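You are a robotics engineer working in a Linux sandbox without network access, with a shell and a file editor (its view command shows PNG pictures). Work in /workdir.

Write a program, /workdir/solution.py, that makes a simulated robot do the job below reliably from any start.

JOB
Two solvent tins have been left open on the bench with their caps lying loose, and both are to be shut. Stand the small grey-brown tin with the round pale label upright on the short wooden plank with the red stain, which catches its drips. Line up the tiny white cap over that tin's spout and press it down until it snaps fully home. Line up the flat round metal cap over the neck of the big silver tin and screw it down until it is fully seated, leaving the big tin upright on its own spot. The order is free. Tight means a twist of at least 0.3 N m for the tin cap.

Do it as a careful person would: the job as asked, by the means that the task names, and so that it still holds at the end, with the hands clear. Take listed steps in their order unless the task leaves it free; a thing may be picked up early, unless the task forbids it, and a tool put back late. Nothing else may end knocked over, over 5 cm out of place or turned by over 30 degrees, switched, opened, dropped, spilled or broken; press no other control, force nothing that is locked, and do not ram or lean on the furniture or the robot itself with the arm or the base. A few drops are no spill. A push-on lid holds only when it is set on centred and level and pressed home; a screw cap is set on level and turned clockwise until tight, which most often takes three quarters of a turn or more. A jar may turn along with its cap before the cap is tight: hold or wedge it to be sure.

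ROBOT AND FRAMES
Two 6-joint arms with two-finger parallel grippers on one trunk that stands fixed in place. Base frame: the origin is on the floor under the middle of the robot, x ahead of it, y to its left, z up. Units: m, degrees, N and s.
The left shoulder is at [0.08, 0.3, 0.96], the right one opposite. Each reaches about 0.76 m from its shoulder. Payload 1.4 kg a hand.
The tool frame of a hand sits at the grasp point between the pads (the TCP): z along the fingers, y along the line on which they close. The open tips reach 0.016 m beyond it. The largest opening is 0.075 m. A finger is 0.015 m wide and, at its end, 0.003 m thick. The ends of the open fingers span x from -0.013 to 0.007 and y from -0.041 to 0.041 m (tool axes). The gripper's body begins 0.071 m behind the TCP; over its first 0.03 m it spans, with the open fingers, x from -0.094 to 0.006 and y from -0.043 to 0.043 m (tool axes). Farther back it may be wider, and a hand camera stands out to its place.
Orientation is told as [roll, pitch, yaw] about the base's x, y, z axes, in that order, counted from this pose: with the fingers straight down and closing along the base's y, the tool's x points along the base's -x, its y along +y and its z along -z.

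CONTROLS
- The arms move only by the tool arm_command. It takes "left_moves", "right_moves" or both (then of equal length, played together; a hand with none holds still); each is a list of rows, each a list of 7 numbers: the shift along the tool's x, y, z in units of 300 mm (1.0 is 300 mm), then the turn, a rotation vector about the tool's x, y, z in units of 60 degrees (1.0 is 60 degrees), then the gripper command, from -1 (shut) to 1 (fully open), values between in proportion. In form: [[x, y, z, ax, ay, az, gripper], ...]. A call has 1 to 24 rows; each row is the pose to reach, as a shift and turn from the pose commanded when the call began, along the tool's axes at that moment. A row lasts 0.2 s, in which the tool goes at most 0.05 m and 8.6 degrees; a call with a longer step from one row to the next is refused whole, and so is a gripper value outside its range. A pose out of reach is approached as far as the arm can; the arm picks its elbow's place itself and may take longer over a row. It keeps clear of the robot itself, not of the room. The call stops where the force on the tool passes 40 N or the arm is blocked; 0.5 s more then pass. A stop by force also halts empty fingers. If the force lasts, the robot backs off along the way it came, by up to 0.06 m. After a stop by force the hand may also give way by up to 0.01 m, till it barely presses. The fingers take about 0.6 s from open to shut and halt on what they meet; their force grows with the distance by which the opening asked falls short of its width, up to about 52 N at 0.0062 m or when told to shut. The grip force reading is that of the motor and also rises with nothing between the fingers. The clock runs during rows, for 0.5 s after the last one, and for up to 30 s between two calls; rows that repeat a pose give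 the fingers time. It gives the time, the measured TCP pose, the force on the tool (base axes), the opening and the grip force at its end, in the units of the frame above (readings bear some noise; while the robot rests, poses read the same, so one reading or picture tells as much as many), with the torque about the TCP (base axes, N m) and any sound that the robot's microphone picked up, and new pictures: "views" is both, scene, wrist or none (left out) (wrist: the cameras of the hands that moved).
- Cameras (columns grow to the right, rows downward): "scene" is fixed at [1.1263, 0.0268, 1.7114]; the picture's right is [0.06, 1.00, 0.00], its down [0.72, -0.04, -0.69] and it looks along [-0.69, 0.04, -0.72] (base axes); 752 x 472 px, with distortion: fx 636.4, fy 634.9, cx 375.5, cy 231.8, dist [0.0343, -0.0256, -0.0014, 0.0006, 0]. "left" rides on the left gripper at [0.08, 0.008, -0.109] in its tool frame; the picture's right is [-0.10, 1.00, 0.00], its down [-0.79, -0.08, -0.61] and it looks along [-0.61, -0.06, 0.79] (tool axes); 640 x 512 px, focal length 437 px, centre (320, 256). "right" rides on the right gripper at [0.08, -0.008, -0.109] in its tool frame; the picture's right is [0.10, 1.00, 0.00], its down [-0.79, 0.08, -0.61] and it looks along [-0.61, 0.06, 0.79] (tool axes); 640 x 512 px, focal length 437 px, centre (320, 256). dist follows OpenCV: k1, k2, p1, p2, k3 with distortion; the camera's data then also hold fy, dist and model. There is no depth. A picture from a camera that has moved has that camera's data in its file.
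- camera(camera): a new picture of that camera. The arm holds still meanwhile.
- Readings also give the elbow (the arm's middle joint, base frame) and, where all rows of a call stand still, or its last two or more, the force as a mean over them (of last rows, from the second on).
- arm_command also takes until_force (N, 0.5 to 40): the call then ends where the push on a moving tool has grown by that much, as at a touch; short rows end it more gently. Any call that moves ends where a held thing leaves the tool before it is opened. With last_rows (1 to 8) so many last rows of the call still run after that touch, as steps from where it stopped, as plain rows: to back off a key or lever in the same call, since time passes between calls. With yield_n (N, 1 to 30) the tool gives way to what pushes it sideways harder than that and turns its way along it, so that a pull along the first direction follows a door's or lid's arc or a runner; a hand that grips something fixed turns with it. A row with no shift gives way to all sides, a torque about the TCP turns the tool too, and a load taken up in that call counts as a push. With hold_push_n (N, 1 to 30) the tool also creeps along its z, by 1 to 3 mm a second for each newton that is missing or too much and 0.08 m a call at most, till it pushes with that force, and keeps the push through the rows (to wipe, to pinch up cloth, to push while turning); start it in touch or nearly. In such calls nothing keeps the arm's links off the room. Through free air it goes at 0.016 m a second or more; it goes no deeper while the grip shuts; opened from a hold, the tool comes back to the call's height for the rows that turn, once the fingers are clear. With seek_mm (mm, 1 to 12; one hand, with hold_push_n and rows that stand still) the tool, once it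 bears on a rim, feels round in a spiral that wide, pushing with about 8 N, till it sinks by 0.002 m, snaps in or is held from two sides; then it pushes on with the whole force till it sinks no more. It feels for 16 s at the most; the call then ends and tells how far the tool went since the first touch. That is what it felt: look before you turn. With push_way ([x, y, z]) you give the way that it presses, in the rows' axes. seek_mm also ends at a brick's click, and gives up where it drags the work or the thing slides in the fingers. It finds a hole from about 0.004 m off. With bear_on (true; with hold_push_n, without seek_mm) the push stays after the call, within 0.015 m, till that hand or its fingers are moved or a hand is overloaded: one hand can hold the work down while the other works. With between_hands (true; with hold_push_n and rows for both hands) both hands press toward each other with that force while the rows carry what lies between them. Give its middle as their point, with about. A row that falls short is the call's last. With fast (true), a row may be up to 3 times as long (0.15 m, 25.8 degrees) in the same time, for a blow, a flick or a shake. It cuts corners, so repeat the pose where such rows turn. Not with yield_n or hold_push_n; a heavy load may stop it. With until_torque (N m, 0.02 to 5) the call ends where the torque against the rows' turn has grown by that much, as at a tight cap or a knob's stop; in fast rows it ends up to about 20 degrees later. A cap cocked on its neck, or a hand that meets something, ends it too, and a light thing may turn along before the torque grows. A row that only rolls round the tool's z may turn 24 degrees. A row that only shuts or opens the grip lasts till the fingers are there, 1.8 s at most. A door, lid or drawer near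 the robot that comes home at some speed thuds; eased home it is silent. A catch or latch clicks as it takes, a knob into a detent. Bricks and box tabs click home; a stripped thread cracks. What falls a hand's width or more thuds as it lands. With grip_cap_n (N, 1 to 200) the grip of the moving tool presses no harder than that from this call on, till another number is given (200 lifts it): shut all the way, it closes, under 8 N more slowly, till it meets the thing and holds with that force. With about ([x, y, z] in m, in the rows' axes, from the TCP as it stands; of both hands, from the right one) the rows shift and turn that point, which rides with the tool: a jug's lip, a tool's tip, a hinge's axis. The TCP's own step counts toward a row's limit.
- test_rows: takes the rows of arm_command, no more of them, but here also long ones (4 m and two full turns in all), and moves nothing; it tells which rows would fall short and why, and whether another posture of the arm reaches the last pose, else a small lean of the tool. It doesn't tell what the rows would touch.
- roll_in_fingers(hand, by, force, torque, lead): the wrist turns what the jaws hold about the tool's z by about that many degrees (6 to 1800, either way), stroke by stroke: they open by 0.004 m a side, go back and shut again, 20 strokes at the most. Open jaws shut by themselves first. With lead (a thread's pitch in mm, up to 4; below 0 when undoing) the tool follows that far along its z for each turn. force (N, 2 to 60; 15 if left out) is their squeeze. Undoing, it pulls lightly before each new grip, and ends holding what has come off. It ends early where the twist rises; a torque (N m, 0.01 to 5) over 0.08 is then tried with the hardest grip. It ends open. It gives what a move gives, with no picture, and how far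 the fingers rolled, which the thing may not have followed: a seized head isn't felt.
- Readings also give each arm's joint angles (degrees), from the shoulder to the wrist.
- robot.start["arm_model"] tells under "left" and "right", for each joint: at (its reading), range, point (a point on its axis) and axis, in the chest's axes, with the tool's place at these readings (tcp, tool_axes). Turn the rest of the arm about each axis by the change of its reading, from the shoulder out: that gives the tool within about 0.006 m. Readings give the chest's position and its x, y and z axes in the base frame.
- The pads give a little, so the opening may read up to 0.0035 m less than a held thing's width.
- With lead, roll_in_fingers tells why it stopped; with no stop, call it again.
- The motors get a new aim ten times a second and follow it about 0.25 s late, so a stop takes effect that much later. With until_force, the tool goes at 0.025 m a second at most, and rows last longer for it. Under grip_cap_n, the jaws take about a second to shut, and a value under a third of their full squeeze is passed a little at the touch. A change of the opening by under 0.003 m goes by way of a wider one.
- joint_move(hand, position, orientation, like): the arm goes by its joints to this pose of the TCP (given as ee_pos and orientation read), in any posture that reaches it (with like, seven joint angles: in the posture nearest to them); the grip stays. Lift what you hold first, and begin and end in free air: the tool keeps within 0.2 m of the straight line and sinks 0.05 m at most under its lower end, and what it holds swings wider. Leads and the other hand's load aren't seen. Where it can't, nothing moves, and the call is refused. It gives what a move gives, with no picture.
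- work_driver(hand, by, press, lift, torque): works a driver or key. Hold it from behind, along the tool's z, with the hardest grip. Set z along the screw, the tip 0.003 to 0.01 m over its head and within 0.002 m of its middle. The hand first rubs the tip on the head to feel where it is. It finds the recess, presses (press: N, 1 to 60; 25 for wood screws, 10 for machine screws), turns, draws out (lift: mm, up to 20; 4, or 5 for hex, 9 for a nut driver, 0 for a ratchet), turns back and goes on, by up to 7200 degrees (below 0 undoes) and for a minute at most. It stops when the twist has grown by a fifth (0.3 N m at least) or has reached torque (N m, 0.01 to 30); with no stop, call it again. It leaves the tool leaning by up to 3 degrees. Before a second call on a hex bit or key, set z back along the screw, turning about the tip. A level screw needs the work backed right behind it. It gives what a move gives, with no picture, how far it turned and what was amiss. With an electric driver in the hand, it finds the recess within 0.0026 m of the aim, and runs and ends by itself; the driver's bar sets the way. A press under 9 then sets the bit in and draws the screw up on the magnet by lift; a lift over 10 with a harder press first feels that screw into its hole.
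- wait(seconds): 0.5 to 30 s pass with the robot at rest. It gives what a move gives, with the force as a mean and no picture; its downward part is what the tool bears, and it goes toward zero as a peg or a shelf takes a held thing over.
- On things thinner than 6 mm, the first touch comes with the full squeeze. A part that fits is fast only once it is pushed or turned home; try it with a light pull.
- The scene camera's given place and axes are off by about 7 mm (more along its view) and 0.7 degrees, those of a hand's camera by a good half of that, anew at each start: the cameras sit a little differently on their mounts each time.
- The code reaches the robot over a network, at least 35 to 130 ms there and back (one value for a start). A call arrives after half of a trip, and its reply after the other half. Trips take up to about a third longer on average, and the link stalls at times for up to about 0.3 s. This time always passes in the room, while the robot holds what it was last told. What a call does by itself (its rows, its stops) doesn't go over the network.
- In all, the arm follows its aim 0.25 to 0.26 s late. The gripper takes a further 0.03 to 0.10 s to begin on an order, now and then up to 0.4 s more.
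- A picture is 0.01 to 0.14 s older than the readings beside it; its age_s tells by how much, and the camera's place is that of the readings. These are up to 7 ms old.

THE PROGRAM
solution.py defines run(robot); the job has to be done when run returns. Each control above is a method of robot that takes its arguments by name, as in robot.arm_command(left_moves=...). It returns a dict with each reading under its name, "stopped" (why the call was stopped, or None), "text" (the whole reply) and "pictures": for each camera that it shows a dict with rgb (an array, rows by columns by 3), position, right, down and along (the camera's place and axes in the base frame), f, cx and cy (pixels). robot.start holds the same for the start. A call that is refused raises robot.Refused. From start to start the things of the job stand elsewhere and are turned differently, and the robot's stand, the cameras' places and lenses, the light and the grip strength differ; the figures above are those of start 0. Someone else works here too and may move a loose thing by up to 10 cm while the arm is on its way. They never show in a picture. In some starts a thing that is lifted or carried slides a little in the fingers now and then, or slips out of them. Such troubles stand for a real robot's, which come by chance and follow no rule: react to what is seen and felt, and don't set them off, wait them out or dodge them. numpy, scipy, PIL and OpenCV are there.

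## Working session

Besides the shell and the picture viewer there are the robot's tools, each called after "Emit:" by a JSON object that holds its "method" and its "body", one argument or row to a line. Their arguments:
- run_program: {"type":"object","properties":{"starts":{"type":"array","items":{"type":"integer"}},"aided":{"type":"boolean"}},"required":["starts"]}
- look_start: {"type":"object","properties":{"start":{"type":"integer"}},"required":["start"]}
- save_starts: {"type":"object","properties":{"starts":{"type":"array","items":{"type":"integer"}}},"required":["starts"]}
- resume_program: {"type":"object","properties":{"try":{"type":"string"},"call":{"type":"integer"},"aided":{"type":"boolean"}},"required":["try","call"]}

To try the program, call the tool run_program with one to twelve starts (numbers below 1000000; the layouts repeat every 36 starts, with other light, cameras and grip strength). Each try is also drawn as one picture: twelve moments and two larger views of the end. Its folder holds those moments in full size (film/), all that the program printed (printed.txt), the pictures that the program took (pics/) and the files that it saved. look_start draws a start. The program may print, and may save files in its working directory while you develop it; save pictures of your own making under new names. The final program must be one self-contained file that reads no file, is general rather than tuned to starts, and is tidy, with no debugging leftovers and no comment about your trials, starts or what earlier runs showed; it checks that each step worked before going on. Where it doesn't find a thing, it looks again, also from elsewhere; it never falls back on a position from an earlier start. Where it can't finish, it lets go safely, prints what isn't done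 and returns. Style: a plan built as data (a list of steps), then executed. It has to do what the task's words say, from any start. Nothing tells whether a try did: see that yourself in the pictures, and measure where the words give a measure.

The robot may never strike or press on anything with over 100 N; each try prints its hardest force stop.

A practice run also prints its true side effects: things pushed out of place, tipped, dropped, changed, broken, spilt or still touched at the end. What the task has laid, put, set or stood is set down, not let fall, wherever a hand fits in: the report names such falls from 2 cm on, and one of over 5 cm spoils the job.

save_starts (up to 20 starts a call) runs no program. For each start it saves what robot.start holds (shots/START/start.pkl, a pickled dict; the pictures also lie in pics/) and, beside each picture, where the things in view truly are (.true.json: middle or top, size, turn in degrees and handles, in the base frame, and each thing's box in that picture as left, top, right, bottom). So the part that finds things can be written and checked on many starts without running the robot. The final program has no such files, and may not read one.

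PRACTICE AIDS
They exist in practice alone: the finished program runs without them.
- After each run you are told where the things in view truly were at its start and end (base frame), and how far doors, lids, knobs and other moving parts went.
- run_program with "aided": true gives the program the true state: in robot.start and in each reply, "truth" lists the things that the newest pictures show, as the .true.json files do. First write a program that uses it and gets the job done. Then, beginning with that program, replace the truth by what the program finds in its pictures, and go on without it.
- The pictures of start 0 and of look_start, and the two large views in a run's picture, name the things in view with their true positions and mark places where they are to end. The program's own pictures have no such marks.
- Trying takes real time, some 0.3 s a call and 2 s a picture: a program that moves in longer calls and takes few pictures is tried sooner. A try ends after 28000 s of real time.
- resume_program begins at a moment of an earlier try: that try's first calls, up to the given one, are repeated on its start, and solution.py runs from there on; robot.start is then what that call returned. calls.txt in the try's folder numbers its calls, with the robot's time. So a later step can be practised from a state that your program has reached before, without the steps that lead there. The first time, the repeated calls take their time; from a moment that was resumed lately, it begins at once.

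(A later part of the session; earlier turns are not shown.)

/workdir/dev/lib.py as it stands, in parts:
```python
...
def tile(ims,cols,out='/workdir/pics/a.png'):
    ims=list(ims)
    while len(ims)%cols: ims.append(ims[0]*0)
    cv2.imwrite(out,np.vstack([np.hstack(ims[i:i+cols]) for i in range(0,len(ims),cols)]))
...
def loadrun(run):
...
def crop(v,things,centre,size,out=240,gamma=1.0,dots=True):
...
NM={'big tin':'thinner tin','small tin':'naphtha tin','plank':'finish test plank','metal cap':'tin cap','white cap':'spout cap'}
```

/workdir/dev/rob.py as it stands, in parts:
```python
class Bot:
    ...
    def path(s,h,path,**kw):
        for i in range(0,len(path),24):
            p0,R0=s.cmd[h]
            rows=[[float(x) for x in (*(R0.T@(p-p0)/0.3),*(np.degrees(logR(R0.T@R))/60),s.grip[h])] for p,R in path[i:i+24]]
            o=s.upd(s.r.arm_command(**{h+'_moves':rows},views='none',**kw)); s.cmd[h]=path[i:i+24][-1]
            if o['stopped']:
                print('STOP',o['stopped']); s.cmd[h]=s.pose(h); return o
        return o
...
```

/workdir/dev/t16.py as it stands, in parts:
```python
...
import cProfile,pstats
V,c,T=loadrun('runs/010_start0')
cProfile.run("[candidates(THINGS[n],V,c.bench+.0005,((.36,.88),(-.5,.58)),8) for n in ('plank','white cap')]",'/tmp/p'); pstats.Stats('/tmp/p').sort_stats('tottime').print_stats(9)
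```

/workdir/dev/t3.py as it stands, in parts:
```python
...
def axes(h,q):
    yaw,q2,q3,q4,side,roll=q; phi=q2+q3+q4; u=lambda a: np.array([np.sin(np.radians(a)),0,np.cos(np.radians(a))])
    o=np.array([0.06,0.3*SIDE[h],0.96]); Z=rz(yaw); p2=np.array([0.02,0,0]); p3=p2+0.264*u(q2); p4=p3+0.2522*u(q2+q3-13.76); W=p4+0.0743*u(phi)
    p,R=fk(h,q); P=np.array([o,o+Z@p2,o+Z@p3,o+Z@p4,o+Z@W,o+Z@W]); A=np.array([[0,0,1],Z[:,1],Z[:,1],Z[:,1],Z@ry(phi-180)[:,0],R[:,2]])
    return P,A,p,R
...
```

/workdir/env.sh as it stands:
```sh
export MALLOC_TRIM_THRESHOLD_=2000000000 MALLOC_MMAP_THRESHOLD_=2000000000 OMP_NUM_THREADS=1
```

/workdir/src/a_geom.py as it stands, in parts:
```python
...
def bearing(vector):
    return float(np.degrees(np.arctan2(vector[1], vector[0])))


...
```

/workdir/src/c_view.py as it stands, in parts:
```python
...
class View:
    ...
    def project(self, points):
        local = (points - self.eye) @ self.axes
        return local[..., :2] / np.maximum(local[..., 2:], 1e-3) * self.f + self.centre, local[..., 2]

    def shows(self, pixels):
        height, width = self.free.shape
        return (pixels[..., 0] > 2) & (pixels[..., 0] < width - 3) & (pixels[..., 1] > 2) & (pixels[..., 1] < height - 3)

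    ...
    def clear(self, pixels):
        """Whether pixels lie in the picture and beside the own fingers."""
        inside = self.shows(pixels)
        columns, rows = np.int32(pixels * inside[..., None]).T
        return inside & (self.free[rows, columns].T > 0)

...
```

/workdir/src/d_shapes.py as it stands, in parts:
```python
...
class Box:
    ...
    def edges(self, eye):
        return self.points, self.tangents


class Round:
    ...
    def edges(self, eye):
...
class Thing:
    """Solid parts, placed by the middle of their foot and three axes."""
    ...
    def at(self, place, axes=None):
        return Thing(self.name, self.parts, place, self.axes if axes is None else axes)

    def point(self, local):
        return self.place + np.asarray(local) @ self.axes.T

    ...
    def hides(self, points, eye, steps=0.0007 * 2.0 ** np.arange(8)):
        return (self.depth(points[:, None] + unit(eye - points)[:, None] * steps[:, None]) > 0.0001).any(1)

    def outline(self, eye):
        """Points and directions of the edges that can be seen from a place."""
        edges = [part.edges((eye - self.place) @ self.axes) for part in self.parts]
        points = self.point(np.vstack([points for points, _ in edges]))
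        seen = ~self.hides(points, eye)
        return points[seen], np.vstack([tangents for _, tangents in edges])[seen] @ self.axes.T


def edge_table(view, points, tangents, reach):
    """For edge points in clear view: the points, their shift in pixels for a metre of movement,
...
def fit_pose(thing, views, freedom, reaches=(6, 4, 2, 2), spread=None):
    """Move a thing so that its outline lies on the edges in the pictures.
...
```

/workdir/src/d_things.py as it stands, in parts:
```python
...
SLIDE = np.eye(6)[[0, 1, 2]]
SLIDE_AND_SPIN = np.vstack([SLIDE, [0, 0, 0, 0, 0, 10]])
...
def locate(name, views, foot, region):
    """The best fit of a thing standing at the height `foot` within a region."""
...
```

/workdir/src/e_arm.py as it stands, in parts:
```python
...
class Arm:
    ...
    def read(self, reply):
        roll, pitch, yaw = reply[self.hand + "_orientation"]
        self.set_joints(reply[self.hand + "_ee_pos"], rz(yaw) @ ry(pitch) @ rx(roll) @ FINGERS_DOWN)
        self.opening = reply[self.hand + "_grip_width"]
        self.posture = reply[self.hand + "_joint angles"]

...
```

```bash
cd /workdir; cat src/e_arm.py src/f_survey.py; echo ------; cat dev/d.py; echo -----; cat dev/e10.py; echo ----; cat dev/lib.py dev/crops.py dev/e6.py
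```

```text
# ---------------------------------------------------------------- moving the arms

STIFFNESS = np.array([80.0, 80.0, 80.0, 10.0, 10.0, 10.0])  # N m per radian of lag at each joint
FRICTION_LAG = np.array([0.2, 0.6, 0.35, 0.42, 0.3, 0.3])  # degrees that a moving joint trails its command
STILL = np.array([0.04, 0.05, 0.05, 0.08, 0.1, 0.1])  # changes of a joint too small to ask for
WIDEST = 0.075


class Trouble(Exception):
    """A step did not go as planned."""


def between(start, end, share):
    """The pose at a share of the straight way between two poses."""
    return (start[0] + share * (end[0] - start[0]),
            turn(share * np.radians(turn_of(end[1] @ start[1].T))) @ start[1])


def row_count(start, end):
    """How many rows the way between two poses takes at nearly the highest speed."""
    return max(np.linalg.norm(end[0] - start[0]) / 0.033, np.linalg.norm(turn_of(end[1] @ start[1].T)) / 6.5)


def told_camera(picture):
    axes = np.array([picture["right"], picture["down"], picture["along"]]).T
    return np.array(picture["position"]), Rotation.from_matrix(axes).as_matrix()


class Arm:
    """One arm, told where to go in true poses. Its commands lead the joints by the lag learnt for each direction."""

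    def __init__(self, rig, hand):
        self.rig, self.hand = rig, hand
        self.q, self.slack = np.zeros(6), np.zeros(6)
        self.read(rig.robot.start)
        self.command, self.grip = self.q, 1.0
        self.way = np.ones(6, int)
        self.lag = np.array([-FRICTION_LAG, FRICTION_LAG])
        self.goal = self.pose()
        place, axes = forward(hand, self.q)[:2]
        eye, eye_axes = told_camera(rig.robot.start["pictures"][hand])
        self.told_mount = (place - eye) @ eye_axes, eye_axes.T @ axes

    def read(self, reply):
        roll, pitch, yaw = reply[self.hand + "_orientation"]
        self.set_joints(reply[self.hand + "_ee_pos"], rz(yaw) @ ry(pitch) @ rx(roll) @ FINGERS_DOWN)
        self.opening = reply[self.hand + "_grip_width"]
        self.posture = reply[self.hand + "_joint angles"]

    def set_joints(self, place, axes):
        q = inverse(self.hand, place, axes)
        self.q, self.slack = q, np.clip(self.slack + (q - self.q) / np.maximum(BACKLASH, 0.07), -1, 1)

    def pose(self):
        return self.rig.calibration.true_pose(self.hand, self.q, self.slack)

    def joints_for(self, pose):
        return self.rig.calibration.joints_for(self.hand, pose)

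    def commands(self, path, speed, load=0.0):
        """A command for each row along a list of true poses. `load` is more lag, to press with."""
        wanted = [self.joints_for(pose) for pose in path]
        if min(margin(q) for q in wanted) < -3:
            raise Trouble(f"the {self.hand} arm does not reach there")
        here = self.q - BACKLASH * self.slack
        last_moved, commands = here, []
        for start, end in zip([here] + wanted, wanted):
            length = max(row_count(forward(self.hand, start), forward(self.hand, end)), np.abs(end - start).max() / 6)
            for q in np.linspace(start, end, int(length / speed) + 2)[1:]:
                moving = np.abs(q - last_moved) > STILL
                self.way, last_moved = np.where(moving, q > last_moved, self.way), np.where(moving, q, last_moved)
                commands.append(q + BACKLASH * (2 * self.way - 1) + self.lag[self.way, range(6)] + load)
        self.goal = path[-1]
        return commands

    def rows(self, commands):
        place, axes = forward(self.hand, self.command)[:2]
        poses = [forward(self.hand, q)[:2] for q in commands]
        return [np.r_[(to - place) @ axes / 0.3, turn_of(axes.T @ to_axes) / 60, self.grip].tolist()
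                for to, to_axes in poses]

    def follow(self, path, speed=0.5, free=True, force=0.0, twist=0.0):
        """Go through true poses, in the end pressing down with the fingertips and twisting about the vertical.
        After a move that meets nothing, the lag of the joints is learnt."""
        place, axes = path[-1]
        lever = jacobian(self.hand, inverse(self.hand, place, axes), place + axes @ TIP)
        before = self.joints_for(self.pose())
        self.rig.play({self: self.commands(path, speed, np.degrees((twist * lever[5] - force * lever[2]) / STIFFNESS))})
        if free and not force and not twist:
            moved = np.abs(self.joints_for(self.goal) - before) > STILL
            lag = np.clip(self.command - self.q, -2.5 * FRICTION_LAG, 2.5 * FRICTION_LAG)
            self.lag[self.way, range(6)] += 0.3 * moved * (lag - self.lag[self.way, range(6)])

    def line(self, place, axes=None, speed=0.5, free=True):
        end = np.asarray(place, float), self.goal[1] if axes is None else axes
        count = int(row_count(self.goal, end) / speed) + 1
        self.follow([between(self.goal, end, (k + 1) / count) for k in range(count)], 2 * speed, free)

    def swing(self, place, axes, speed=0.8):
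        self.follow([(np.asarray(place, float), axes)], speed)

    def settle(self, across=0.001, height=0.0015, tries=5):
        for _ in range(tries):
            miss = self.pose()[0] - self.goal[0]
            if np.hypot(*miss[:2]) < across and abs(miss[2]) < height:
                break
            self.follow([self.goal])

    def open_to(self, width, force=None):
        self.grip = float(np.clip(2 * width / WIDEST - 1, -1, 1))
        self.rig.play({self: [self.command] * (1 if force is None else 4)}, **({} if force is None else {"grip_cap_n": force}))

    def look(self):
        picture = self.rig.robot.camera(camera=self.hand)["pictures"][self.hand]
        eye, eye_axes = told_camera(picture)
        self.set_joints(eye + eye_axes @ self.told_mount[0], eye_axes @ self.told_mount[1])
        view = View(self.hand, picture, self.q, self.slack, self.opening)
        self.rig.calibration.register(view)
        return view

    def anchor(self, q):
        """Go to joint angles by a call that names the pose outright, so that the command is known again."""
        place, axes = forward(self.hand, q)[:2]
        self.command = q
        self.rig.call(self.rig.robot.joint_move, hand=self.hand, position=place.tolist(), like=self.posture,
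                      orientation=Rotation.from_matrix(axes @ FINGERS_DOWN).as_euler("xyz", degrees=True).tolist())
        self.goal = self.pose()


class Rig:
    """The robot with its two arms."""

    def __init__(self, robot):
        self.robot = robot
        self.calibration = Calibration()
        self.arms = {hand: Arm(self, hand) for hand in SIDE}

    def call(self, control, **arguments):
        reply = control(**arguments)
        for arm in self.arms.values():
            arm.read(reply)
        return reply

    def play(self, commands, **options):
        """Run commands on one arm or on both at once, with rows put in where a step would be too long."""
        paths = {}
        for arm, path in commands.items():
            paths[arm] = [q for start, end in zip([arm.command] + path, path) for q in np.linspace(
                start, end, int(0.8 * row_count(forward(arm.hand, start), forward(arm.hand, end))) + 2)[1:]]
        length = max(len(path) for path in paths.values())
        for first in range(0, length, 24):
            parts = {arm: (path + path[-1:] * length)[first:min(first + 24, length)] for arm, path in paths.items()}
            moves = {arm.hand + "_moves": arm.rows(part) for arm, part in parts.items()}
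            for arm, part in parts.items():
                arm.command = part[-1]
            stopped = self.call(self.robot.arm_command, views="none", **moves, **options)["stopped"]
            if stopped:
                for arm in paths:
                    arm.command, arm.goal = arm.q, arm.pose()
                raise Trouble(f"a move was stopped: {stopped}")


# ---------------------------------------------------------------- looking round

# Poses of the left hand (x, y, z, yaw, pitch, roll); the right hand mirrors them.
REST = (0.30, 0.32, 1.10, 0, 30, 0)
SURVEY = [(0.36, 0.33, 1.07, -40, 50, -30), (0.37, 0.31, 1.07, -35, 35, -80), (0.38, 0.13, 1.15, -65, 40, -80),
          (0.46, 0.21, 1.14, 0, 35, -60), (0.29, 0.15, 1.14, 5, 40, 0), (0.43, 0.22, 1.14, 25, 50, 80),
          (0.54, 0.13, 1.19, -30, 50, 80), (0.49, 0.20, 1.20, -20, 40, 80), (0.46, 0.40, 1.16, -20, 50, 80)]


def mirrored(hand, x, y, z, yaw, pitch, roll):
    side = SIDE[hand]
    return np.array([x, side * y, z]), aim(side * yaw, pitch, side * roll)


def raise_arms(rig):
    for arm in rig.arms.values():
        arm.line(arm.goal[0] + [-0.02, 0, 0.12], speed=0.7, free=False)
        arm.anchor(inverse(arm.hand, *mirrored(arm.hand, *REST)))


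def survey(rig, poses):
    views = []
    for pose in poses + [REST]:
        rig.play({arm: arm.commands([mirrored(hand, *pose)] * 2, 1.0) for hand, arm in rig.arms.items()})
        if pose is not REST:
            views += [arm.look() for arm in rig.arms.values()]
    return views
------


import pickle, os, time
np.set_printoptions(precision=2,suppress=True,linewidth=200)
def vdump(v):
    return {k:x for k,x in v.__dict__.items() if k in ('hand','q','slack','opening','f','centre','eye','axes','tcp','tool_axes')}|{'png':cv2.imencode('.png',v.rgb)[1]}
def vload(d):
    v=View(d['hand'],dict(rgb=cv2.imdecode(d['png'],1),f=d['f'],cx=d['centre'][0]+.5,cy=d['centre'][1]+.5),d['q'],d['slack'],d['opening'])
    for k in ('eye','axes','tcp','tool_axes'): setattr(v,k,d[k])
    o=(v.eye-v.tcp)@v.tool_axes; v.mask_fingers((o,v.tool_axes.T@v.axes))
    return v
class Spy:
    """counts calls, keeps last reply"""
    def __init__(s,robot,n=0): s.r=robot; s.n=n; s.start=robot.start; s.last=dict(robot.start); s.Refused=robot.Refused
    def __getattr__(s,name):
        def f(**kw):
            o=getattr(s.r,name)(**kw); s.n+=1; s.last.update(o)
            for l in o.get('text','').split('\n'):
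                if any(w in l.lower() for w in ('sound','heard','click','thud','micro')): print('   >>',s.n,l)
            return o
        return f
def save(rig,**extra):
    d=dict(n=rig.robot.n,cal=rig.calibration.__dict__,arms={h:{k:v for k,v in a.__dict__.items() if k!='rig'} for h,a in rig.arms.items()},start=rig.robot.start,
           extra={k:({n:(t.place,t.axes) for n,t in v.items()} if k=='things' else v) for k,v in extra.items()})
    pickle.dump(d,open(f'state{rig.robot.n}.pkl','wb')); print('saved state at call',rig.robot.n)
def load(robot,path):
    d=pickle.load(open('/workdir/runs/'+path,'rb')); spy=Spy(robot,d['n']); spy.start=d['start']; rig=Rig(spy); rig.calibration.__dict__.update(d['cal'])
    for h,a in rig.arms.items(): a.__dict__.update(d['arms'][h])
    e=d['extra']; e['things']={n:THINGS[n].at(*p) for n,p in e['things'].items()}; rig.call(spy.wait,seconds=0.5)
    return rig,e
def snap(arm,tag):
    v=arm.look(); pickle.dump(vdump(v),open(f'v{arm.rig.robot.n:03d}_{arm.hand}_{tag}.pkl','wb')); return v
def tr(rig,name):
    t=rig.robot.last.get('truth') or []
    for x in (t['things'] if isinstance(t,dict) else t):
        if x['name']==name: return {k:v for k,v in x.items() if k not in('name','box','size')}
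def pinch(point,yaw,pitch):
    R=aim(yaw,pitch); return np.asarray(point)-R@TIP,R
def rep(arm,tag,ref=None):
    L=arm.rig.robot.last; h=arm.hand; p,R=arm.pose(); g=ref or arm.goal
    print(f"{arm.rig.robot.n} [{L['t']:.0f}] {tag} dp",(p-g[0])*1000,'dR',turn_of(R@g[1].T).round(1),'F',L[h+'_contact_force'],'T',L[h+'_wrist_torque'][2],'w',L[h+'_grip_width'],L[h+'_grip_force'])
def see(arm,thing,tag,free=SLIDE,reaches=(8,5,3,2),spread=.002):
    v=snap(arm,tag); a=fit_pose(thing,[v],free,reaches,spread); e=v.eye.copy(); arm.rig.calibration.place_view(v); b=fit_pose(thing,[v],free,reaches,spread)
    print('see',tag,'reg',(a.place-thing.place)*1000,'model',(b.place-thing.place)*1000,round(b.support,2),'nudge',(e-v.eye)*1000); return b,v
def held(arm,thing,grip): 
    p,R=arm.pose(); return thing.at(p+R@grip[0],R@grip[1])
def inhand(v,th): return (th.place-v.tcp)@v.tool_axes, v.tool_axes.T@th.axes
def see(arm,thing,tag,reaches=(8,5,3,2),spread=.003):
    v=snap(arm,tag); u=unit(np.cross(UP,thing.place-v.eye)); free=np.c_[[u,UP],np.zeros((2,3))]; a=fit_pose(thing,[v],free,reaches,spread); e=v.eye.copy(); arm.rig.calibration.place_view(v); b=fit_pose(thing,[v],free,reaches,spread)
    print('see',tag,'reg',free[:,:3]@(a.place-thing.place)*1000,'model',free[:,:3]@(b.place-thing.place)*1000,round(b.support,2)); return b,v
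-----
def run(robot):
    rig,e=load(robot,'012_start26/state32.pkl'); T=e['things']; a=rig.arms['right']; cap=T['metal cap']; tin=T['big tin']; yaw,pitch=26,45
    p,R=pinch(cap.place+[0,0,.0035],yaw,pitch)
    a.swing(p-heading(yaw)*.05+UP*.06,R); a.open_to(.055); cap,_=see(a,cap,'h1')
    a.line(p+UP*.02); rep(a,'above'); cap,_=see(a,cap,'h2')
    p,R=pinch(cap.place+[0,0,.0035],yaw,pitch); a.line(p,speed=.15); rep(a,'down'); a.settle(); rep(a,'settled'); cap,_=see(a,cap,'h3')
    a.open_to(0,25); rep(a,'shut'); cap,v=see(a,cap,'h4'); g=inhand(v,cap); print('in hand',g[0]*1000)
    a.line(p+UP*.03,speed=.3); c2,v=see(a,held(a,cap,g),'h5'); print('in hand',inhand(v,c2)[0]*1000)
    a.line(p+UP*.205-heading(yaw)*.02); 
    R=aim(12,pitch); top=tin.point([NECK_OFFSET,0,NECK_TOP]); neck=Thing('neck',THINGS['big tin'].parts[::3],tin.place,tin.axes)
    a.line(top+UP*.02-R@g[0]-heading(12)*.04,R); neck,_=see(a,neck,'s1'); top=neck.point([NECK_OFFSET,0,NECK_TOP])
    a.line(top+UP*.012-R@g[0]); rep(a,'over'); neck,v=see(a,neck,'s2'); c2,v=see(a,held(a,cap,g),'h6'); print('in hand',inhand(v,c2)[0]*1000,tr(rig,'tin cap'))
    T['big tin']=tin.at(neck.place); save(rig,things=T,g=g)
    p=neck.point([NECK_OFFSET,0,NECK_TOP])-R@g[0]; u=heading(12)
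    for k,d in enumerate([0,1,-1,2,-2,3,-3]):
        q=p+u*d/1000; a.line(q+UP*.008); a.line(q-UP*.005,speed=.08,free=False); rep(a,f'peck {d}',(p,R));  snap(a,f'k{k}'); print(tr(rig,'tin cap'))
        if a.pose()[0][2]<p[2]-.0015: break
    here=a.pose()
    for f in (2,4):
        now=a.pose(); a.follow([(np.r_[here[0][:2],now[0][2]],R)],force=f); rep(a,f'push {f}',(p,R))
    snap(a,'f'); print(tr(rig,'tin cap'));  save(rig,things=T,g=g); print(rig.robot.last.keys())
----
import glob,pickle,time,sys,json,os
for _f in sorted(glob.glob('/workdir/src/[a-w]_*.py')): exec(compile(open(_f).read(),_f,'exec'))
np.set_printoptions(precision=2,suppress=True,linewidth=200)
def rpy_to_R(o): return rz(o[2])@ry(o[1])@rx(o[0])@FINGERS_DOWN
def mk(d,prev=None):
    h=d['cam']; q=inverse(h,np.array(d[h+'_ee_pos']),rpy_to_R(d[h+'_orientation']))
    return View(h,d['pic'],q,np.tanh((inverse(h,*d['cmd'][h])-q)/0.1),d[h+'_grip_width'])
def tile(ims,cols,out='/workdir/pics/a.png'):
    ims=list(ims)
    while len(ims)%cols: ims.append(ims[0]*0)
    cv2.imwrite(out,np.vstack([np.hstack(ims[i:i+cols]) for i in range(0,len(ims),cols)]))
exec(open('/workdir/dev/d.py').read())
def loadrun(run):
    D,cd=pickle.load(open(run+'/cal.pkl','rb')); c=Calibration(); c.__dict__.update(cd); n=int(run.split('start')[-1])%36; T={}
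    for f in glob.glob(f'/workdir/shots/{n}/pics/*.true.json'):
        for t in json.load(open(f))['things']: T[t['name']]=t
    OFF={'thinner tin':[0,0],'tin cap':[-.06,.1],'naphtha tin':[-.02,.2],'spout cap':[-.07,.27]}
    for k in OFF:
        if k in T: b=np.array(T[k]['centre'][:2])-OFF[k]
    for k in OFF: T.setdefault(k,dict(centre=[*(b+OFF[k]),.9],yaw=-90))
    return [vload(d) for d in D],c,T
def crop(v,things,centre,size,out=240,gamma=1.0,dots=True):
    c,d=v.project(np.asarray(centre,float))
    if d<0.05 or not v.shows(c): return None
    sc=out/(size*v.f/d); up=v.project(np.asarray(centre)+[0,0,.01])[0]-c; up/=np.linalg.norm(up); A=sc*np.array([[-up[1],up[0]],[-up[0],-up[1]]])
    M=np.c_[A,out/2-A@c]; im=cv2.warpAffine(np.uint8(255*(v.rgb[:,:,::-1]/255)**gamma),M,(out,out),flags=cv2.INTER_CUBIC)
    for th in things if dots else []:
        p=v.project(th.outline(v.eye)[0])[0]
        for x,ok in zip(p@A.T+M[:,2],v.clear(p)): cv2.circle(im,np.int32(x*8),8,(0,255,0) if ok else (0,0,255),-1,cv2.LINE_AA,3)
    return im
NM={'big tin':'thinner tin','small tin':'naphtha tin','plank':'finish test plank','metal cap':'tin cap','white cap':'spout cap'}
exec(open('/workdir/dev/lib.py').read())
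# crops.py size px cols centre|tip files
ims=[]
for f in sys.argv[5:]:
    v=vload(pickle.load(open(f,'rb'))); c=v.tcp+v.tool_axes@TIP-[0,0,.005] if sys.argv[4]=='tip' else np.array(eval(sys.argv[4])); n=int(sys.argv[2])
    im=crop(v,[],c,float(sys.argv[1]),n,.8)
    if im is None: im=cv2.resize(v.rgb[::-1,::-1,::-1],(n,n))
    cv2.putText(im,os.path.basename(f)[:-4],(2,12),0,.45,(0,255,0)); ims.append(im)
tile(ims,int(sys.argv[3]))
def run(robot):
    rig=Rig(Spy(robot)); raise_arms(rig); V=survey(rig,SURVEY); c=rig.calibration; print(c.fit(V),c.bench)
    things={n:locate(n,V,c.bench,((.36,.88),(-.5,.58))) for n in THINGS}
    for n,t in things.items(): print(n,t.place*1000,bearing(t.axes[:,0]),t.support)
    L=c.landmarks; L=L[(L[:,2]>c.bench-.03)&(L[:,2]<c.bench+.003)&(abs(L[:,1])<.55)]; print('edge',np.percentile(L[:,0],[.5,1,2,5]))
    for a in rig.arms.values(): a.goal=a.pose()
    save(rig,things=things)
```

```bash
cd /workdir; . env.sh; ls runs/017_start26; cat runs/017_start26/printed.txt; python3 dev/crops.py 0.07 300 4 "[.54,-.199,1.088]" runs/017_start26/v*s1.pkl runs/017_start26/v*s2.pkl runs/017_start26/v*k*.pkl runs/017_start26/v*_f.pkl
```

```text
calls.txt
film
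film.png
pics
printed.txt
solution.py
state52.pkl
state76.pkl
v036_right_h1.pkl
v038_right_h2.pkl
v042_right_h3.pkl
v044_right_h4.pkl
v046_right_h5.pkl
v049_right_s1.pkl
v051_right_s2.pkl
v052_right_h6.pkl
v055_right_k0.pkl
v058_right_k1.pkl
v061_right_k2.pkl
v064_right_k3.pkl
v067_right_k4.pkl
v070_right_k5.pkl
v073_right_k6.pkl
v076_right_f.pkl
see h1 reg [ 0.31 -0.2 ] model [ 0.08 -0.31] 0.64
37 [40] above dp [-1.63 -1.8  -0.95] dR [ 0.1  0.1 -0.1] F [-4.3, -2.4, 0.1] T -0.06 w 0.0552 0.0
see h2 reg [0.68 0.08] model [0.68 0.08] 0.6
39 [42] down dp [-0.7   0.45 -2.06] dR [-0.3  0.1  0.3] F [1.5, -0.2, 3.3] T 0.01 w 0.0552 0.2
41 [44] settled dp [-0.08 -0.75  0.31] dR [-0.2 -0.1  0. ] F [5.3, 4.1, 0.0] T -0.06 w 0.0552 0.0
see h3 reg [-0.14  0.39] model [-0.14  0.39] 0.59
43 [47] shut dp [-2.39 -1.7  -1.87] dR [-0.3  0.5  0.2] F [0.4, 1.2, -0.7] T -0.01 w 0.0304 20.8
see h4 reg [-1.21  0.31] model [-1.21  0.31] 0.45
in hand [ 3.97 -0.9  17.39]
see h5 reg [-0.11 -0.25] model [-0.11 -0.25] 0.65
in hand [ 3.63 -0.95 17.82]
see s1 reg [ 0.11 -0.37] model [ 0.63 -0.54] 0.4
50 [55] over dp [-0.53  0.12 -2.03] dR [-0.2  0.2 -0.1] F [-4.0, -1.3, -3.8] T 0.02 w 0.0304 21.6
see s2 reg [-0.6   0.35] model [-0.57  0.05] 0.35
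see h6 reg [-0.28  0.39] model [-0.18  0.09] 0.54
in hand [ 3.9  -1.08 17.33] {'centre': [0.538, -0.197, 1.1], 'yaw': -104.0, 'tilt': 0, 'foot_top_z': [1.094, 1.107]}
saved state at call 52
54 [59] peck 0 dp [-0.09 -0.56  1.39] dR [ 0.2 -0.8  0.1] F [4.5, 1.2, 3.9] T -0.03 w 0.0304 21.2
{'centre': [0.539, -0.198, 1.092], 'yaw': -104.0, 'tilt': 1, 'foot_top_z': [1.086, 1.099]}
57 [62] peck 1 dp [1.11 0.69 1.21] dR [ 0.3 -1.  -0.2] F [5.3, 0.2, 5.0] T 0.04 w 0.0304 21.2
{'centre': [0.54, -0.197, 1.092], 'yaw': -104.0, 'tilt': 2, 'foot_top_z': [1.086, 1.099]}
60 [66] peck -1 dp [-1.11 -0.37  1.3 ] dR [ 0.2 -0.9  0.1] F [5.2, 0.7, 4.2] T -0.03 w 0.0304 21.2
{'centre': [0.538, -0.198, 1.092], 'yaw': -104.0, 'tilt': 1, 'foot_top_z': [1.086, 1.099]}
63 [70] peck 2 dp [1.41 1.51 1.29] dR [ 0.2 -0.8  0. ] F [3.9, 1.2, 2.9] T 0.03 w 0.0304 21.0
{'centre': [0.54, -0.196, 1.092], 'yaw': -104.0, 'tilt': 1, 'foot_top_z': [1.086, 1.099]}
66 [73] peck -2 dp [-1.11 -2.39  1.52] dR [ 0.  -1.1  0. ] F [5.1, 0.8, 5.3] T -0.02 w 0.0304 21.4
{'centre': [0.538, -0.201, 1.092], 'yaw': -104.0, 'tilt': 2, 'foot_top_z': [1.086, 1.099]}
69 [77] peck 3 dp [3.1  1.82 1.81] dR [ 0.1 -1.1 -0.1] F [5.8, -0.2, 4.4] T 0.02 w 0.0304 21.9
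{'centre': [0.542, -0.196, 1.092], 'yaw': -104.0, 'tilt': 2, 'foot_top_z': [1.086, 1.099]}
72 [80] peck -3 dp [-1.13 -1.08  1.32] dR [ 0.2 -1.1  0. ] F [4.9, 1.2, 4.9] T -0.02 w 0.0304 21.5
{'centre': [0.538, -0.199, 1.092], 'yaw': -104.0, 'tilt': 2, 'foot_top_z': [1.086, 1.099]}
74 [81] push 2 dp [-1.99 -1.74  0.99] dR [-0.1  0.  -0.1] F [-7.5, -0.8, -4.7] T 0.05 w 0.0304 21.2
75 [82] push 4 dp [-2.02 -2.01  0.66] dR [-0.1  0.4 -0. ] F [-0.8, 0.7, 3.3] T -0.02 w 0.0304 21.1
{'centre': [0.537, -0.199, 1.092], 'yaw': -104.0, 'tilt': 0, 'foot_top_z': [1.086, 1.098]}
saved state at call 76
dict_keys(['stopped', 'text', 't', 'left_ee_pos', 'left_orientation', 'left_contact_force', 'left_wrist_torque', 'left_grip_width', 'left_grip_force', 'left_joint angles', 'left_elbow', 'right_ee_pos', 'right_orientation', 'right_contact_force', 'right_wrist_torque', 'right_grip_width', 'right_grip_force', 'right_joint angles', 'right_elbow', "left joints allow a turn about the tool's z of", "right joints allow a turn about the tool's z of", 'chest position', 'chest axes', 'truth', 'pictures', 'arm_model', 'left_mean force', 'right_mean force', 'taken'])
```

View /workdir/pics/a.png

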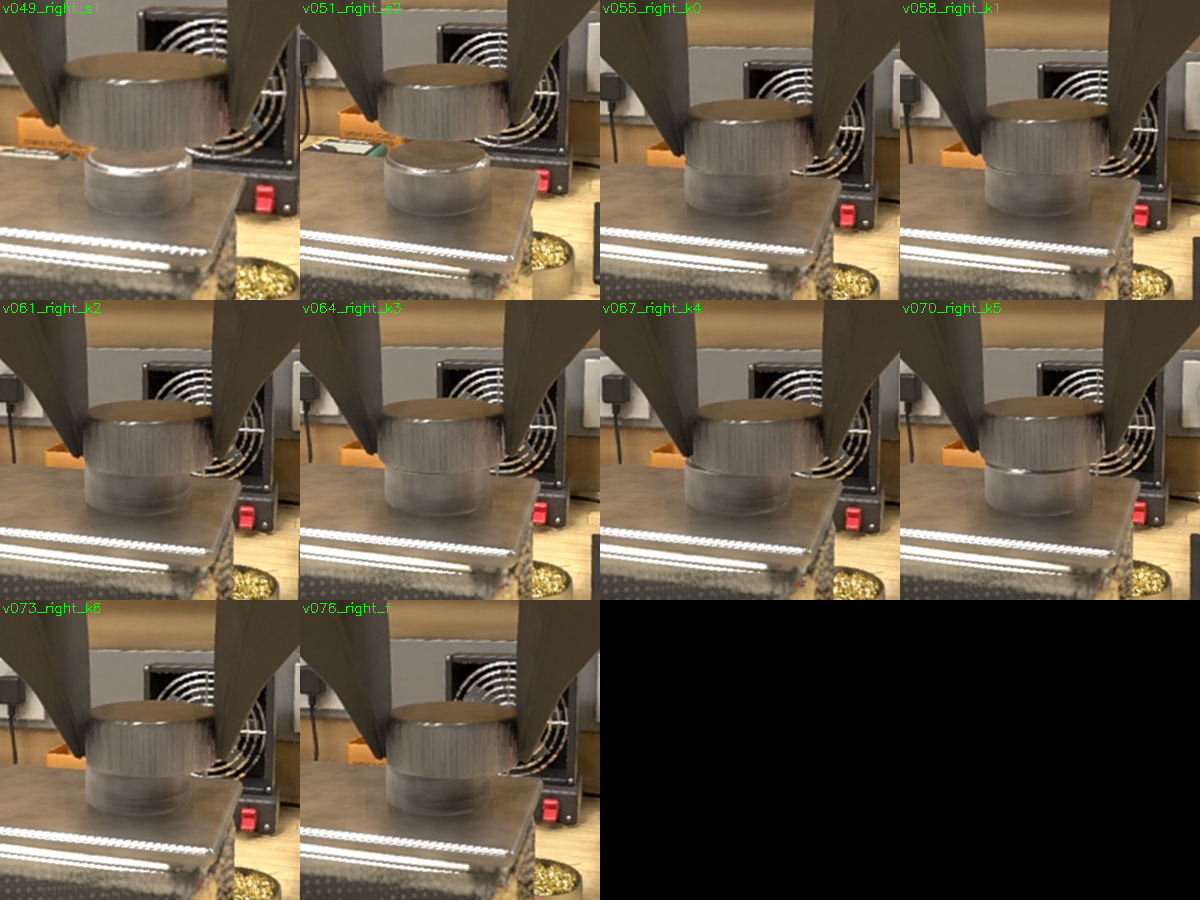

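```bash
cd /workdir; . env.sh; cat > dev/t20.py <<'E'
exec(open('/workdir/dev/lib.py').read())
# measure neck: for each run, fit body, then neck alone with a range of widths
runs=sorted(glob.glob('runs/011_start*'))+['runs/010_start0']
def sharp(th,V):
    s=[]
    for v in V:
        p,r,t=edge_table(v,*th.outline(v.eye),1)
        if len(p): s+=list(t[:,1]**2/(t[:,1]**2+15**2))
    return np.mean(s)
for run in runs[:8]:
    if not os.path.exists(run+'/cal.pkl'): continue
    V,c,T=loadrun(run); tc=np.array(T['thinner tin']['centre'][:2])
    tin=locate('big tin',V,c.bench,((tc[0]-.09,tc[0]+.09),(tc[1]-.09,tc[1]+.09)))
    body=fit_pose(Thing('b',tin.parts[:3],tin.place,tin.axes),V,SLIDE_AND_SPIN,(3,2,2))
    out=[]
    for w in (.022,.023,.024,.025,.026):
        n=Thing('n',[Round(w,0,.010)],body.point([.026,0,.176]),body.axes); n=fit_pose(n,V,SLIDE,(4,3,2,1),.004)
        out.append(f"{w}: {((n.place-body.place)@body.axes*1000).round(1)} {sharp(n,V):.2f}")
    print(run[-8:],round(bearing(body.axes[:,0]),1),' | '.join(out),flush=True)
E
python3 dev/t20.py
```

```text
start118 -90.8 0.022: [ 23.5   1.1 174.2] 0.34 | 0.023: [ 26.2   1.5 174.1] 0.37 | 0.024: [ 26.1   1.3 174.5] 0.38 | 0.025: [ 25.6   0.8 175.1] 0.40 | 0.026: [ 25.3   0.6 175.3] 0.41
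_start12 -89.5 0.022: [ 26.5  -0.7 176.4] 0.32 | 0.023: [ 26.2   0.6 175. ] 0.34 | 0.024: [ 25.8   1.6 175. ] 0.40 | 0.025: [ 25.8   1.1 175.1] 0.42 | 0.026: [ 25.6   1.2 175. ] 0.42
start159 -90.2 0.022: [ 24.4   0.1 177.1] 0.39 | 0.023: [ 24.5   0.7 177. ] 0.39 | 0.024: [ 24.9   0.4 175.9] 0.35 | 0.025: [ 25.    0.6 175.6] 0.40 | 0.026: [ 24.9   0.7 175.3] 0.41
start200 -90.3 0.022: [ 23.7   0.7 176.9] 0.38 | 0.023: [ 24.6  -0.3 177. ] 0.39 | 0.024: [ 25.    0.7 175.6] 0.38 | 0.025: [ 25.1   1.  175.4] 0.41 | 0.026: [ 24.8   1.  175.4] 0.40
start241 -89.9 0.022: [ 24.5  -0.4 177.1] 0.41 | 0.023: [ 24.5   0.2 177. ] 0.42 | 0.024: [ 25.7   0.8 174.9] 0.41 | 0.025: [ 25.2   0.8 175.1] 0.43 | 0.026: [ 25.    0.9 175.1] 0.42
_start26 -90.1 0.022: [ 25.2   1.9 176.9] 0.34 | 0.023: [ 24.9   1.3 177. ] 0.35 | 0.024: [ 24.7   1.4 176.1] 0.34 | 0.025: [ 25.2   1.  175.9] 0.39 | 0.026: [ 25.    0.9 175.9] 0.39
start282 -90.0 0.022: [ 26.5  -1.  177.4] 0.34 | 0.023: [ 25.6  -1.2 177.6] 0.34 | 0.024: [ 24.9  -1.2 177.5] 0.37 | 0.025: [ 25.4   0.5 175.8] 0.35 | 0.026: [ 25.2   0.7 175.7] 0.38
_start31 -89.7 0.022: [ 23.7   0.1 176.1] 0.36 | 0.023: [ 24.1  -0.5 175.1] 0.41 | 0.024: [ 25.3   0.1 174.6] 0.44 | 0.025: [ 25.8   0.6 174.7] 0.46 | 0.026: [ 25.7   0.7 174.9] 0.45
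```

```bash
cd /workdir; . env.sh; cat > dev/t21.py <<'E'
exec(open('/workdir/dev/lib.py').read())
def mkbig(d): return Thing('big',[Box(d['L'],d['W'],d['T']-d['rim'],d['T']),Box(d['l'],d['w'],.003,d['T']-.002),Box(d['L'],d['W'],0,.003),Round(d['nw'],d['T'],d['nt'],d['no'])])
def mksmall(d): return Thing('small',[Box(d['L'],d['W'],d['T']-d['rim'],d['T']),Box(d['l'],d['w'],0,d['T']-.002),Round(d['nw'],d['T'],d['nt'])])
def mkplank(d): return Thing('plank',[Box(d['L'],d['W'],0,d['T'])])
def mkcap(d): return Thing('cap',[Round(d['D'],0,d['T'])])
MOD={'big tin':(mkbig,dict(L=.095,W=.052,T=.176,rim=.003,l=.089,w=.047,nw=.0255,nt=.186,no=.0252)),
'small tin':(mksmall,dict(L=.046,W=.029,T=.112,rim=.003,l=.043,w=.025,nw=.0075,nt=.125)),
'plank':(mkplank,dict(L=.16,W=.07,T=.02)),'metal cap':(mkcap,dict(D=.031,T=.0115)),'white cap':(mkcap,dict(D=.013,T=.016))}
name=sys.argv[1]; mk_,d=MOD[name]; keys=list(d)
runs=[r for r in sorted(glob.glob('runs/011_start*'))+['runs/010_start0'] if os.path.exists(r+'/cal.pkl')]
data=[]
for run in runs:
    V,c,T=loadrun(run)
    tc=np.array(T[NM[name]]['centre'][:2]) if NM[name] in T else None
    if tc is None: continue
    th=locate(name,V,c.bench,((tc[0]-.11,tc[0]+.11),(tc[1]-.11,tc[1]+.11)))
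    V=[v for v in V if v.shows(v.project(th.place+[0,0,.01])[0]) or v.shows(v.project(th.place+[0,0,th.parts[0].top])[0])]
    data.append([V,th.place,th.axes,c.bench])
FR=SLIDE if 'cap' in name else SLIDE_AND_SPIN
def allpts(th,eye):
    e=[p.edges((eye-th.place)@th.axes) for p in th.parts]; return th.point(np.vstack([a for a,_ in e])),np.vstack([b for _,b in e])@th.axes.T
for it,reach in enumerate((3,3,2,2,2,2)):
    N=np.eye(len(keys))/.005**2; b=np.zeros(len(keys)); W=0;n=0
    for D in data:
        V=D[0]; th=fit_pose(mk_(d).at(D[1],D[2]),V,FR,(reach,)); D[1],D[2]=th.place,th.axes
        J=[];tabs=[]
        for v in V:
            P,Tg=allpts(th,v.eye); px,dep=v.project(P); ok=~th.hides(P,v.eye)&v.clear(px)&(dep>.05)
            if not ok.any(): continue
            p,rate,tab=edge_table(v,P[ok],Tg[ok],reach+1)
            dd=[((allpts(mk_({**d,k:d[k]+1e-7}).at(D[1],D[2]),v.eye)[0]-P)[ok]/1e-7*rate).sum(1) for k in keys]
            J.append(np.c_[np.array(dd).T,np.c_[rate,np.cross(p-th.place,rate)]@FR.T]); tabs.append(tab)
        J=np.vstack(J); t=np.vstack(tabs); be,mi,af=t[:,:-2],t[:,1:-1],t[:,2:]
        off=np.arange(-reach,reach+1)+np.clip((af-be)/(2*(2*mi-be-af)+1e-6),-1,1); st=(mi>=be)*(mi>af)*mi**2/(mi**2+144)
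        w=st*np.exp(-.5*(off/(reach/2))**2); w/=w.sum(1,keepdims=True)+.3
        A=(J*w.sum(1)[:,None]).T@J; r=J.T@(w*off).sum(1); k=len(keys); S=A[:k,k:]@np.linalg.inv(A[k:,k:]+np.eye(len(FR)))
        N+=A[:k,:k]-S@A[k:,:k]; b+=r[:k]-S@r[k:]; W+=w.sum(); n+=len(w)
    x=np.linalg.solve(N,b)*1.5; d={k:d[k]+x[i] for i,k in enumerate(keys)}
    print(name,{k:round(v*1000,1) for k,v in d.items()},round(W/n,3),'foot',np.round(np.mean([D[1][2]-D[3] for D in data])*1000,2),flush=True)
print('yaws',[round(bearing(D[2][:,0]),1) for D in data])
E
sed -i 's/round(v\*1000,1)/round(float(v)*1000,1)/' dev/t21.py
(python3 dev/t21.py "big tin"; python3 dev/t21.py "metal cap") > /tmp/o1 2>&1 & (python3 dev/t21.py "small tin"; python3 dev/t21.py "white cap"; python3 dev/t21.py plank) > /tmp/o2 2>&1; wait; cat /tmp/o1 /tmp/o2
```

```text
big tin {'L': 94.4, 'W': 51.9, 'T': 175.3, 'rim': 2.0, 'l': 89.0, 'w': 47.0, 'nw': 25.2, 'nt': 185.9, 'no': 25.1} 0.634 foot -1.03
big tin {'L': 94.4, 'W': 52.1, 'T': 174.9, 'rim': 1.3, 'l': 89.0, 'w': 47.0, 'nw': 25.2, 'nt': 185.8, 'no': 25.1} 0.642 foot -0.79
big tin {'L': 94.7, 'W': 52.6, 'T': 174.8, 'rim': 1.0, 'l': 89.0, 'w': 47.0, 'nw': 25.4, 'nt': 185.6, 'no': 25.1} 0.569 foot -0.67
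big tin {'L': 94.9, 'W': 52.8, 'T': 174.7, 'rim': 0.8, 'l': 89.0, 'w': 46.9, 'nw': 25.5, 'nt': 185.5, 'no': 25.1} 0.56 foot -0.6
big tin {'L': 95.0, 'W': 52.9, 'T': 174.6, 'rim': 0.6, 'l': 89.1, 'w': 47.0, 'nw': 25.5, 'nt': 185.4, 'no': 25.1} 0.552 foot -0.55
big tin {'L': 95.1, 'W': 53.0, 'T': 174.5, 'rim': 0.6, 'l': 89.1, 'w': 47.0, 'nw': 25.5, 'nt': 185.4, 'no': 25.1} 0.551 foot -0.51
yaws [-90.6, -89.4, -90.0, -90.1, -89.9, -89.7, -90.0, -90.0, -90.0, -90.0, -89.7, -90.5]
metal cap {'D': 30.6, 'T': 11.1} 0.728 foot 0.0
metal cap {'D': 30.6, 'T': 11.2} 0.73 foot 0.22
metal cap {'D': 30.9, 'T': 10.8} 0.695 foot 0.02
metal cap {'D': 31.0, 'T': 10.7} 0.697 foot 0.2
metal cap {'D': 31.0, 'T': 10.7} 0.697 foot 0.27
metal cap {'D': 31.0, 'T': 10.7} 0.697 foot 0.28
yaws [0.0, 0.0, 0.0, 0.0, 0.0, 0.0, 0.0, 0.0, 0.0, 0.0, 0.0, 0.0]
small tin {'L': 45.4, 'W': 29.1, 'T': 110.7, 'rim': 2.5, 'l': 42.2, 'w': 25.2, 'nw': 7.6, 'nt': 124.1} 0.621 foot -0.67
small tin {'L': 45.2, 'W': 29.3, 'T': 109.8, 'rim': 2.2, 'l': 42.0, 'w': 25.4, 'nw': 7.7, 'nt': 123.5} 0.625 foot 0.22
small tin {'L': 44.6, 'W': 29.3, 'T': 109.5, 'rim': 2.4, 'l': 41.9, 'w': 25.6, 'nw': 8.0, 'nt': 122.9} 0.556 foot 0.86
small tin {'L': 44.1, 'W': 29.3, 'T': 109.6, 'rim': 2.5, 'l': 41.7, 'w': 25.7, 'nw': 8.0, 'nt': 123.0} 0.556 foot 1.37
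small tin {'L': 43.7, 'W': 29.1, 'T': 109.7, 'rim': 2.6, 'l': 41.7, 'w': 25.8, 'nw': 8.0, 'nt': 122.9} 0.557 foot 1.4
small tin {'L': 43.5, 'W': 28.9, 'T': 109.8, 'rim': 2.7, 'l': 41.6, 'w': 25.8, 'nw': 8.0, 'nt': 122.9} 0.557 foot 1.39
yaws [87.1, 90.0, 87.9, 89.3, 88.5, 90.6, 90.3, 86.0, 88.9, 89.0, 86.9, 87.7]
white cap {'D': 12.9, 'T': 15.2} 0.674 foot 0.01
white cap {'D': 13.0, 'T': 15.4} 0.676 foot 0.55
white cap {'D': 13.0, 'T': 15.4} 0.66 foot 0.42
white cap {'D': 13.0, 'T': 15.4} 0.66 foot 0.43
white cap {'D': 13.0, 'T': 15.4} 0.66 foot 0.42
white cap {'D': 13.0, 'T': 15.4} 0.66 foot 0.42
yaws [0.0, 0.0, 0.0, 0.0, 0.0, 0.0, 0.0, 0.0, 0.0, 0.0, 0.0, 0.0]
plank {'L': 159.4, 'W': 69.4, 'T': 18.7} 0.606 foot -0.21
plank {'L': 159.4, 'W': 69.3, 'T': 19.0} 0.619 foot 0.55
plank {'L': 159.3, 'W': 69.3, 'T': 18.9} 0.59 foot 0.42
plank {'L': 159.3, 'W': 69.3, 'T': 18.9} 0.59 foot 0.43
plank {'L': 159.3, 'W': 69.3, 'T': 18.9} 0.59 foot 0.42
plank {'L': 159.3, 'W': 69.3, 'T': 18.9} 0.59 foot 0.42
yaws [75.5, 119.3, 50.5, 175.9, 91.4, 70.1, 147.6, 73.1, 153.4, 153.5, 59.6, 77.3]
```

```bash
cd /workdir; . env.sh; cat > dev/t22.py <<'E'
exec(open('/workdir/dev/lib.py').read())
ims=[]
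for run in ['runs/011_start26','runs/011_start12']:
    V,c,T=loadrun(run); tc=np.array(T['naphtha tin']['centre'][:2]); th=locate('small tin',V,c.bench,((tc[0]-.11,tc[0]+.11),(tc[1]-.11,tc[1]+.11)))
    V=sorted([v for v in V if v.clear(v.project(th.place+[0,0,.11])[0][None])[0]],key=lambda v:np.linalg.norm(v.eye-th.place-[0,0,.11]))[:4]
    ims+=[crop(v,[],th.place+[0,0,.11],.07,300,.8) for v in V]
V,c,T=loadrun('runs/011_start26'); tc=np.array(T['thinner tin']['centre'][:2]); th=locate('big tin',V,c.bench,((tc[0]-.11,tc[0]+.11),(tc[1]-.11,tc[1]+.11)))
V=sorted([v for v in V if v.clear(v.project(th.place+[0,0,.175])[0][None])[0]],key=lambda v:np.linalg.norm(v.eye-th.place-[0,0,.175]))[:4]
ims+=[crop(v,[],th.place+[0,0,.17],.12,300,.8) for v in V]
tile(ims,4)
E
python3 dev/t22.py; ls runs/013_start26 runs/016_start26
```

```text
runs/013_start26:
calls.txt
film
film.png
pics
printed.txt
solution.py
state60.pkl
v036_left_h1.pkl
v039_left_h2.pkl
v049_left_h3.pkl
v051_left_h4.pkl
v053_left_h5.pkl
v055_left_s1.pkl
v060_left_s2.pkl

runs/016_start26:
calls.txt
film
film.png
pics
printed.txt
solution.py
state68.pkl
v064_right_side.pkl
v067_left_k0.pkl
v068_right_k0.pkl
v072_left_f4.pkl
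v076_left_f8.pkl
v079_left_f12.pkl
v082_left_f16.pkl
v083_right_end.pkl
v087_left_end.pkl
```

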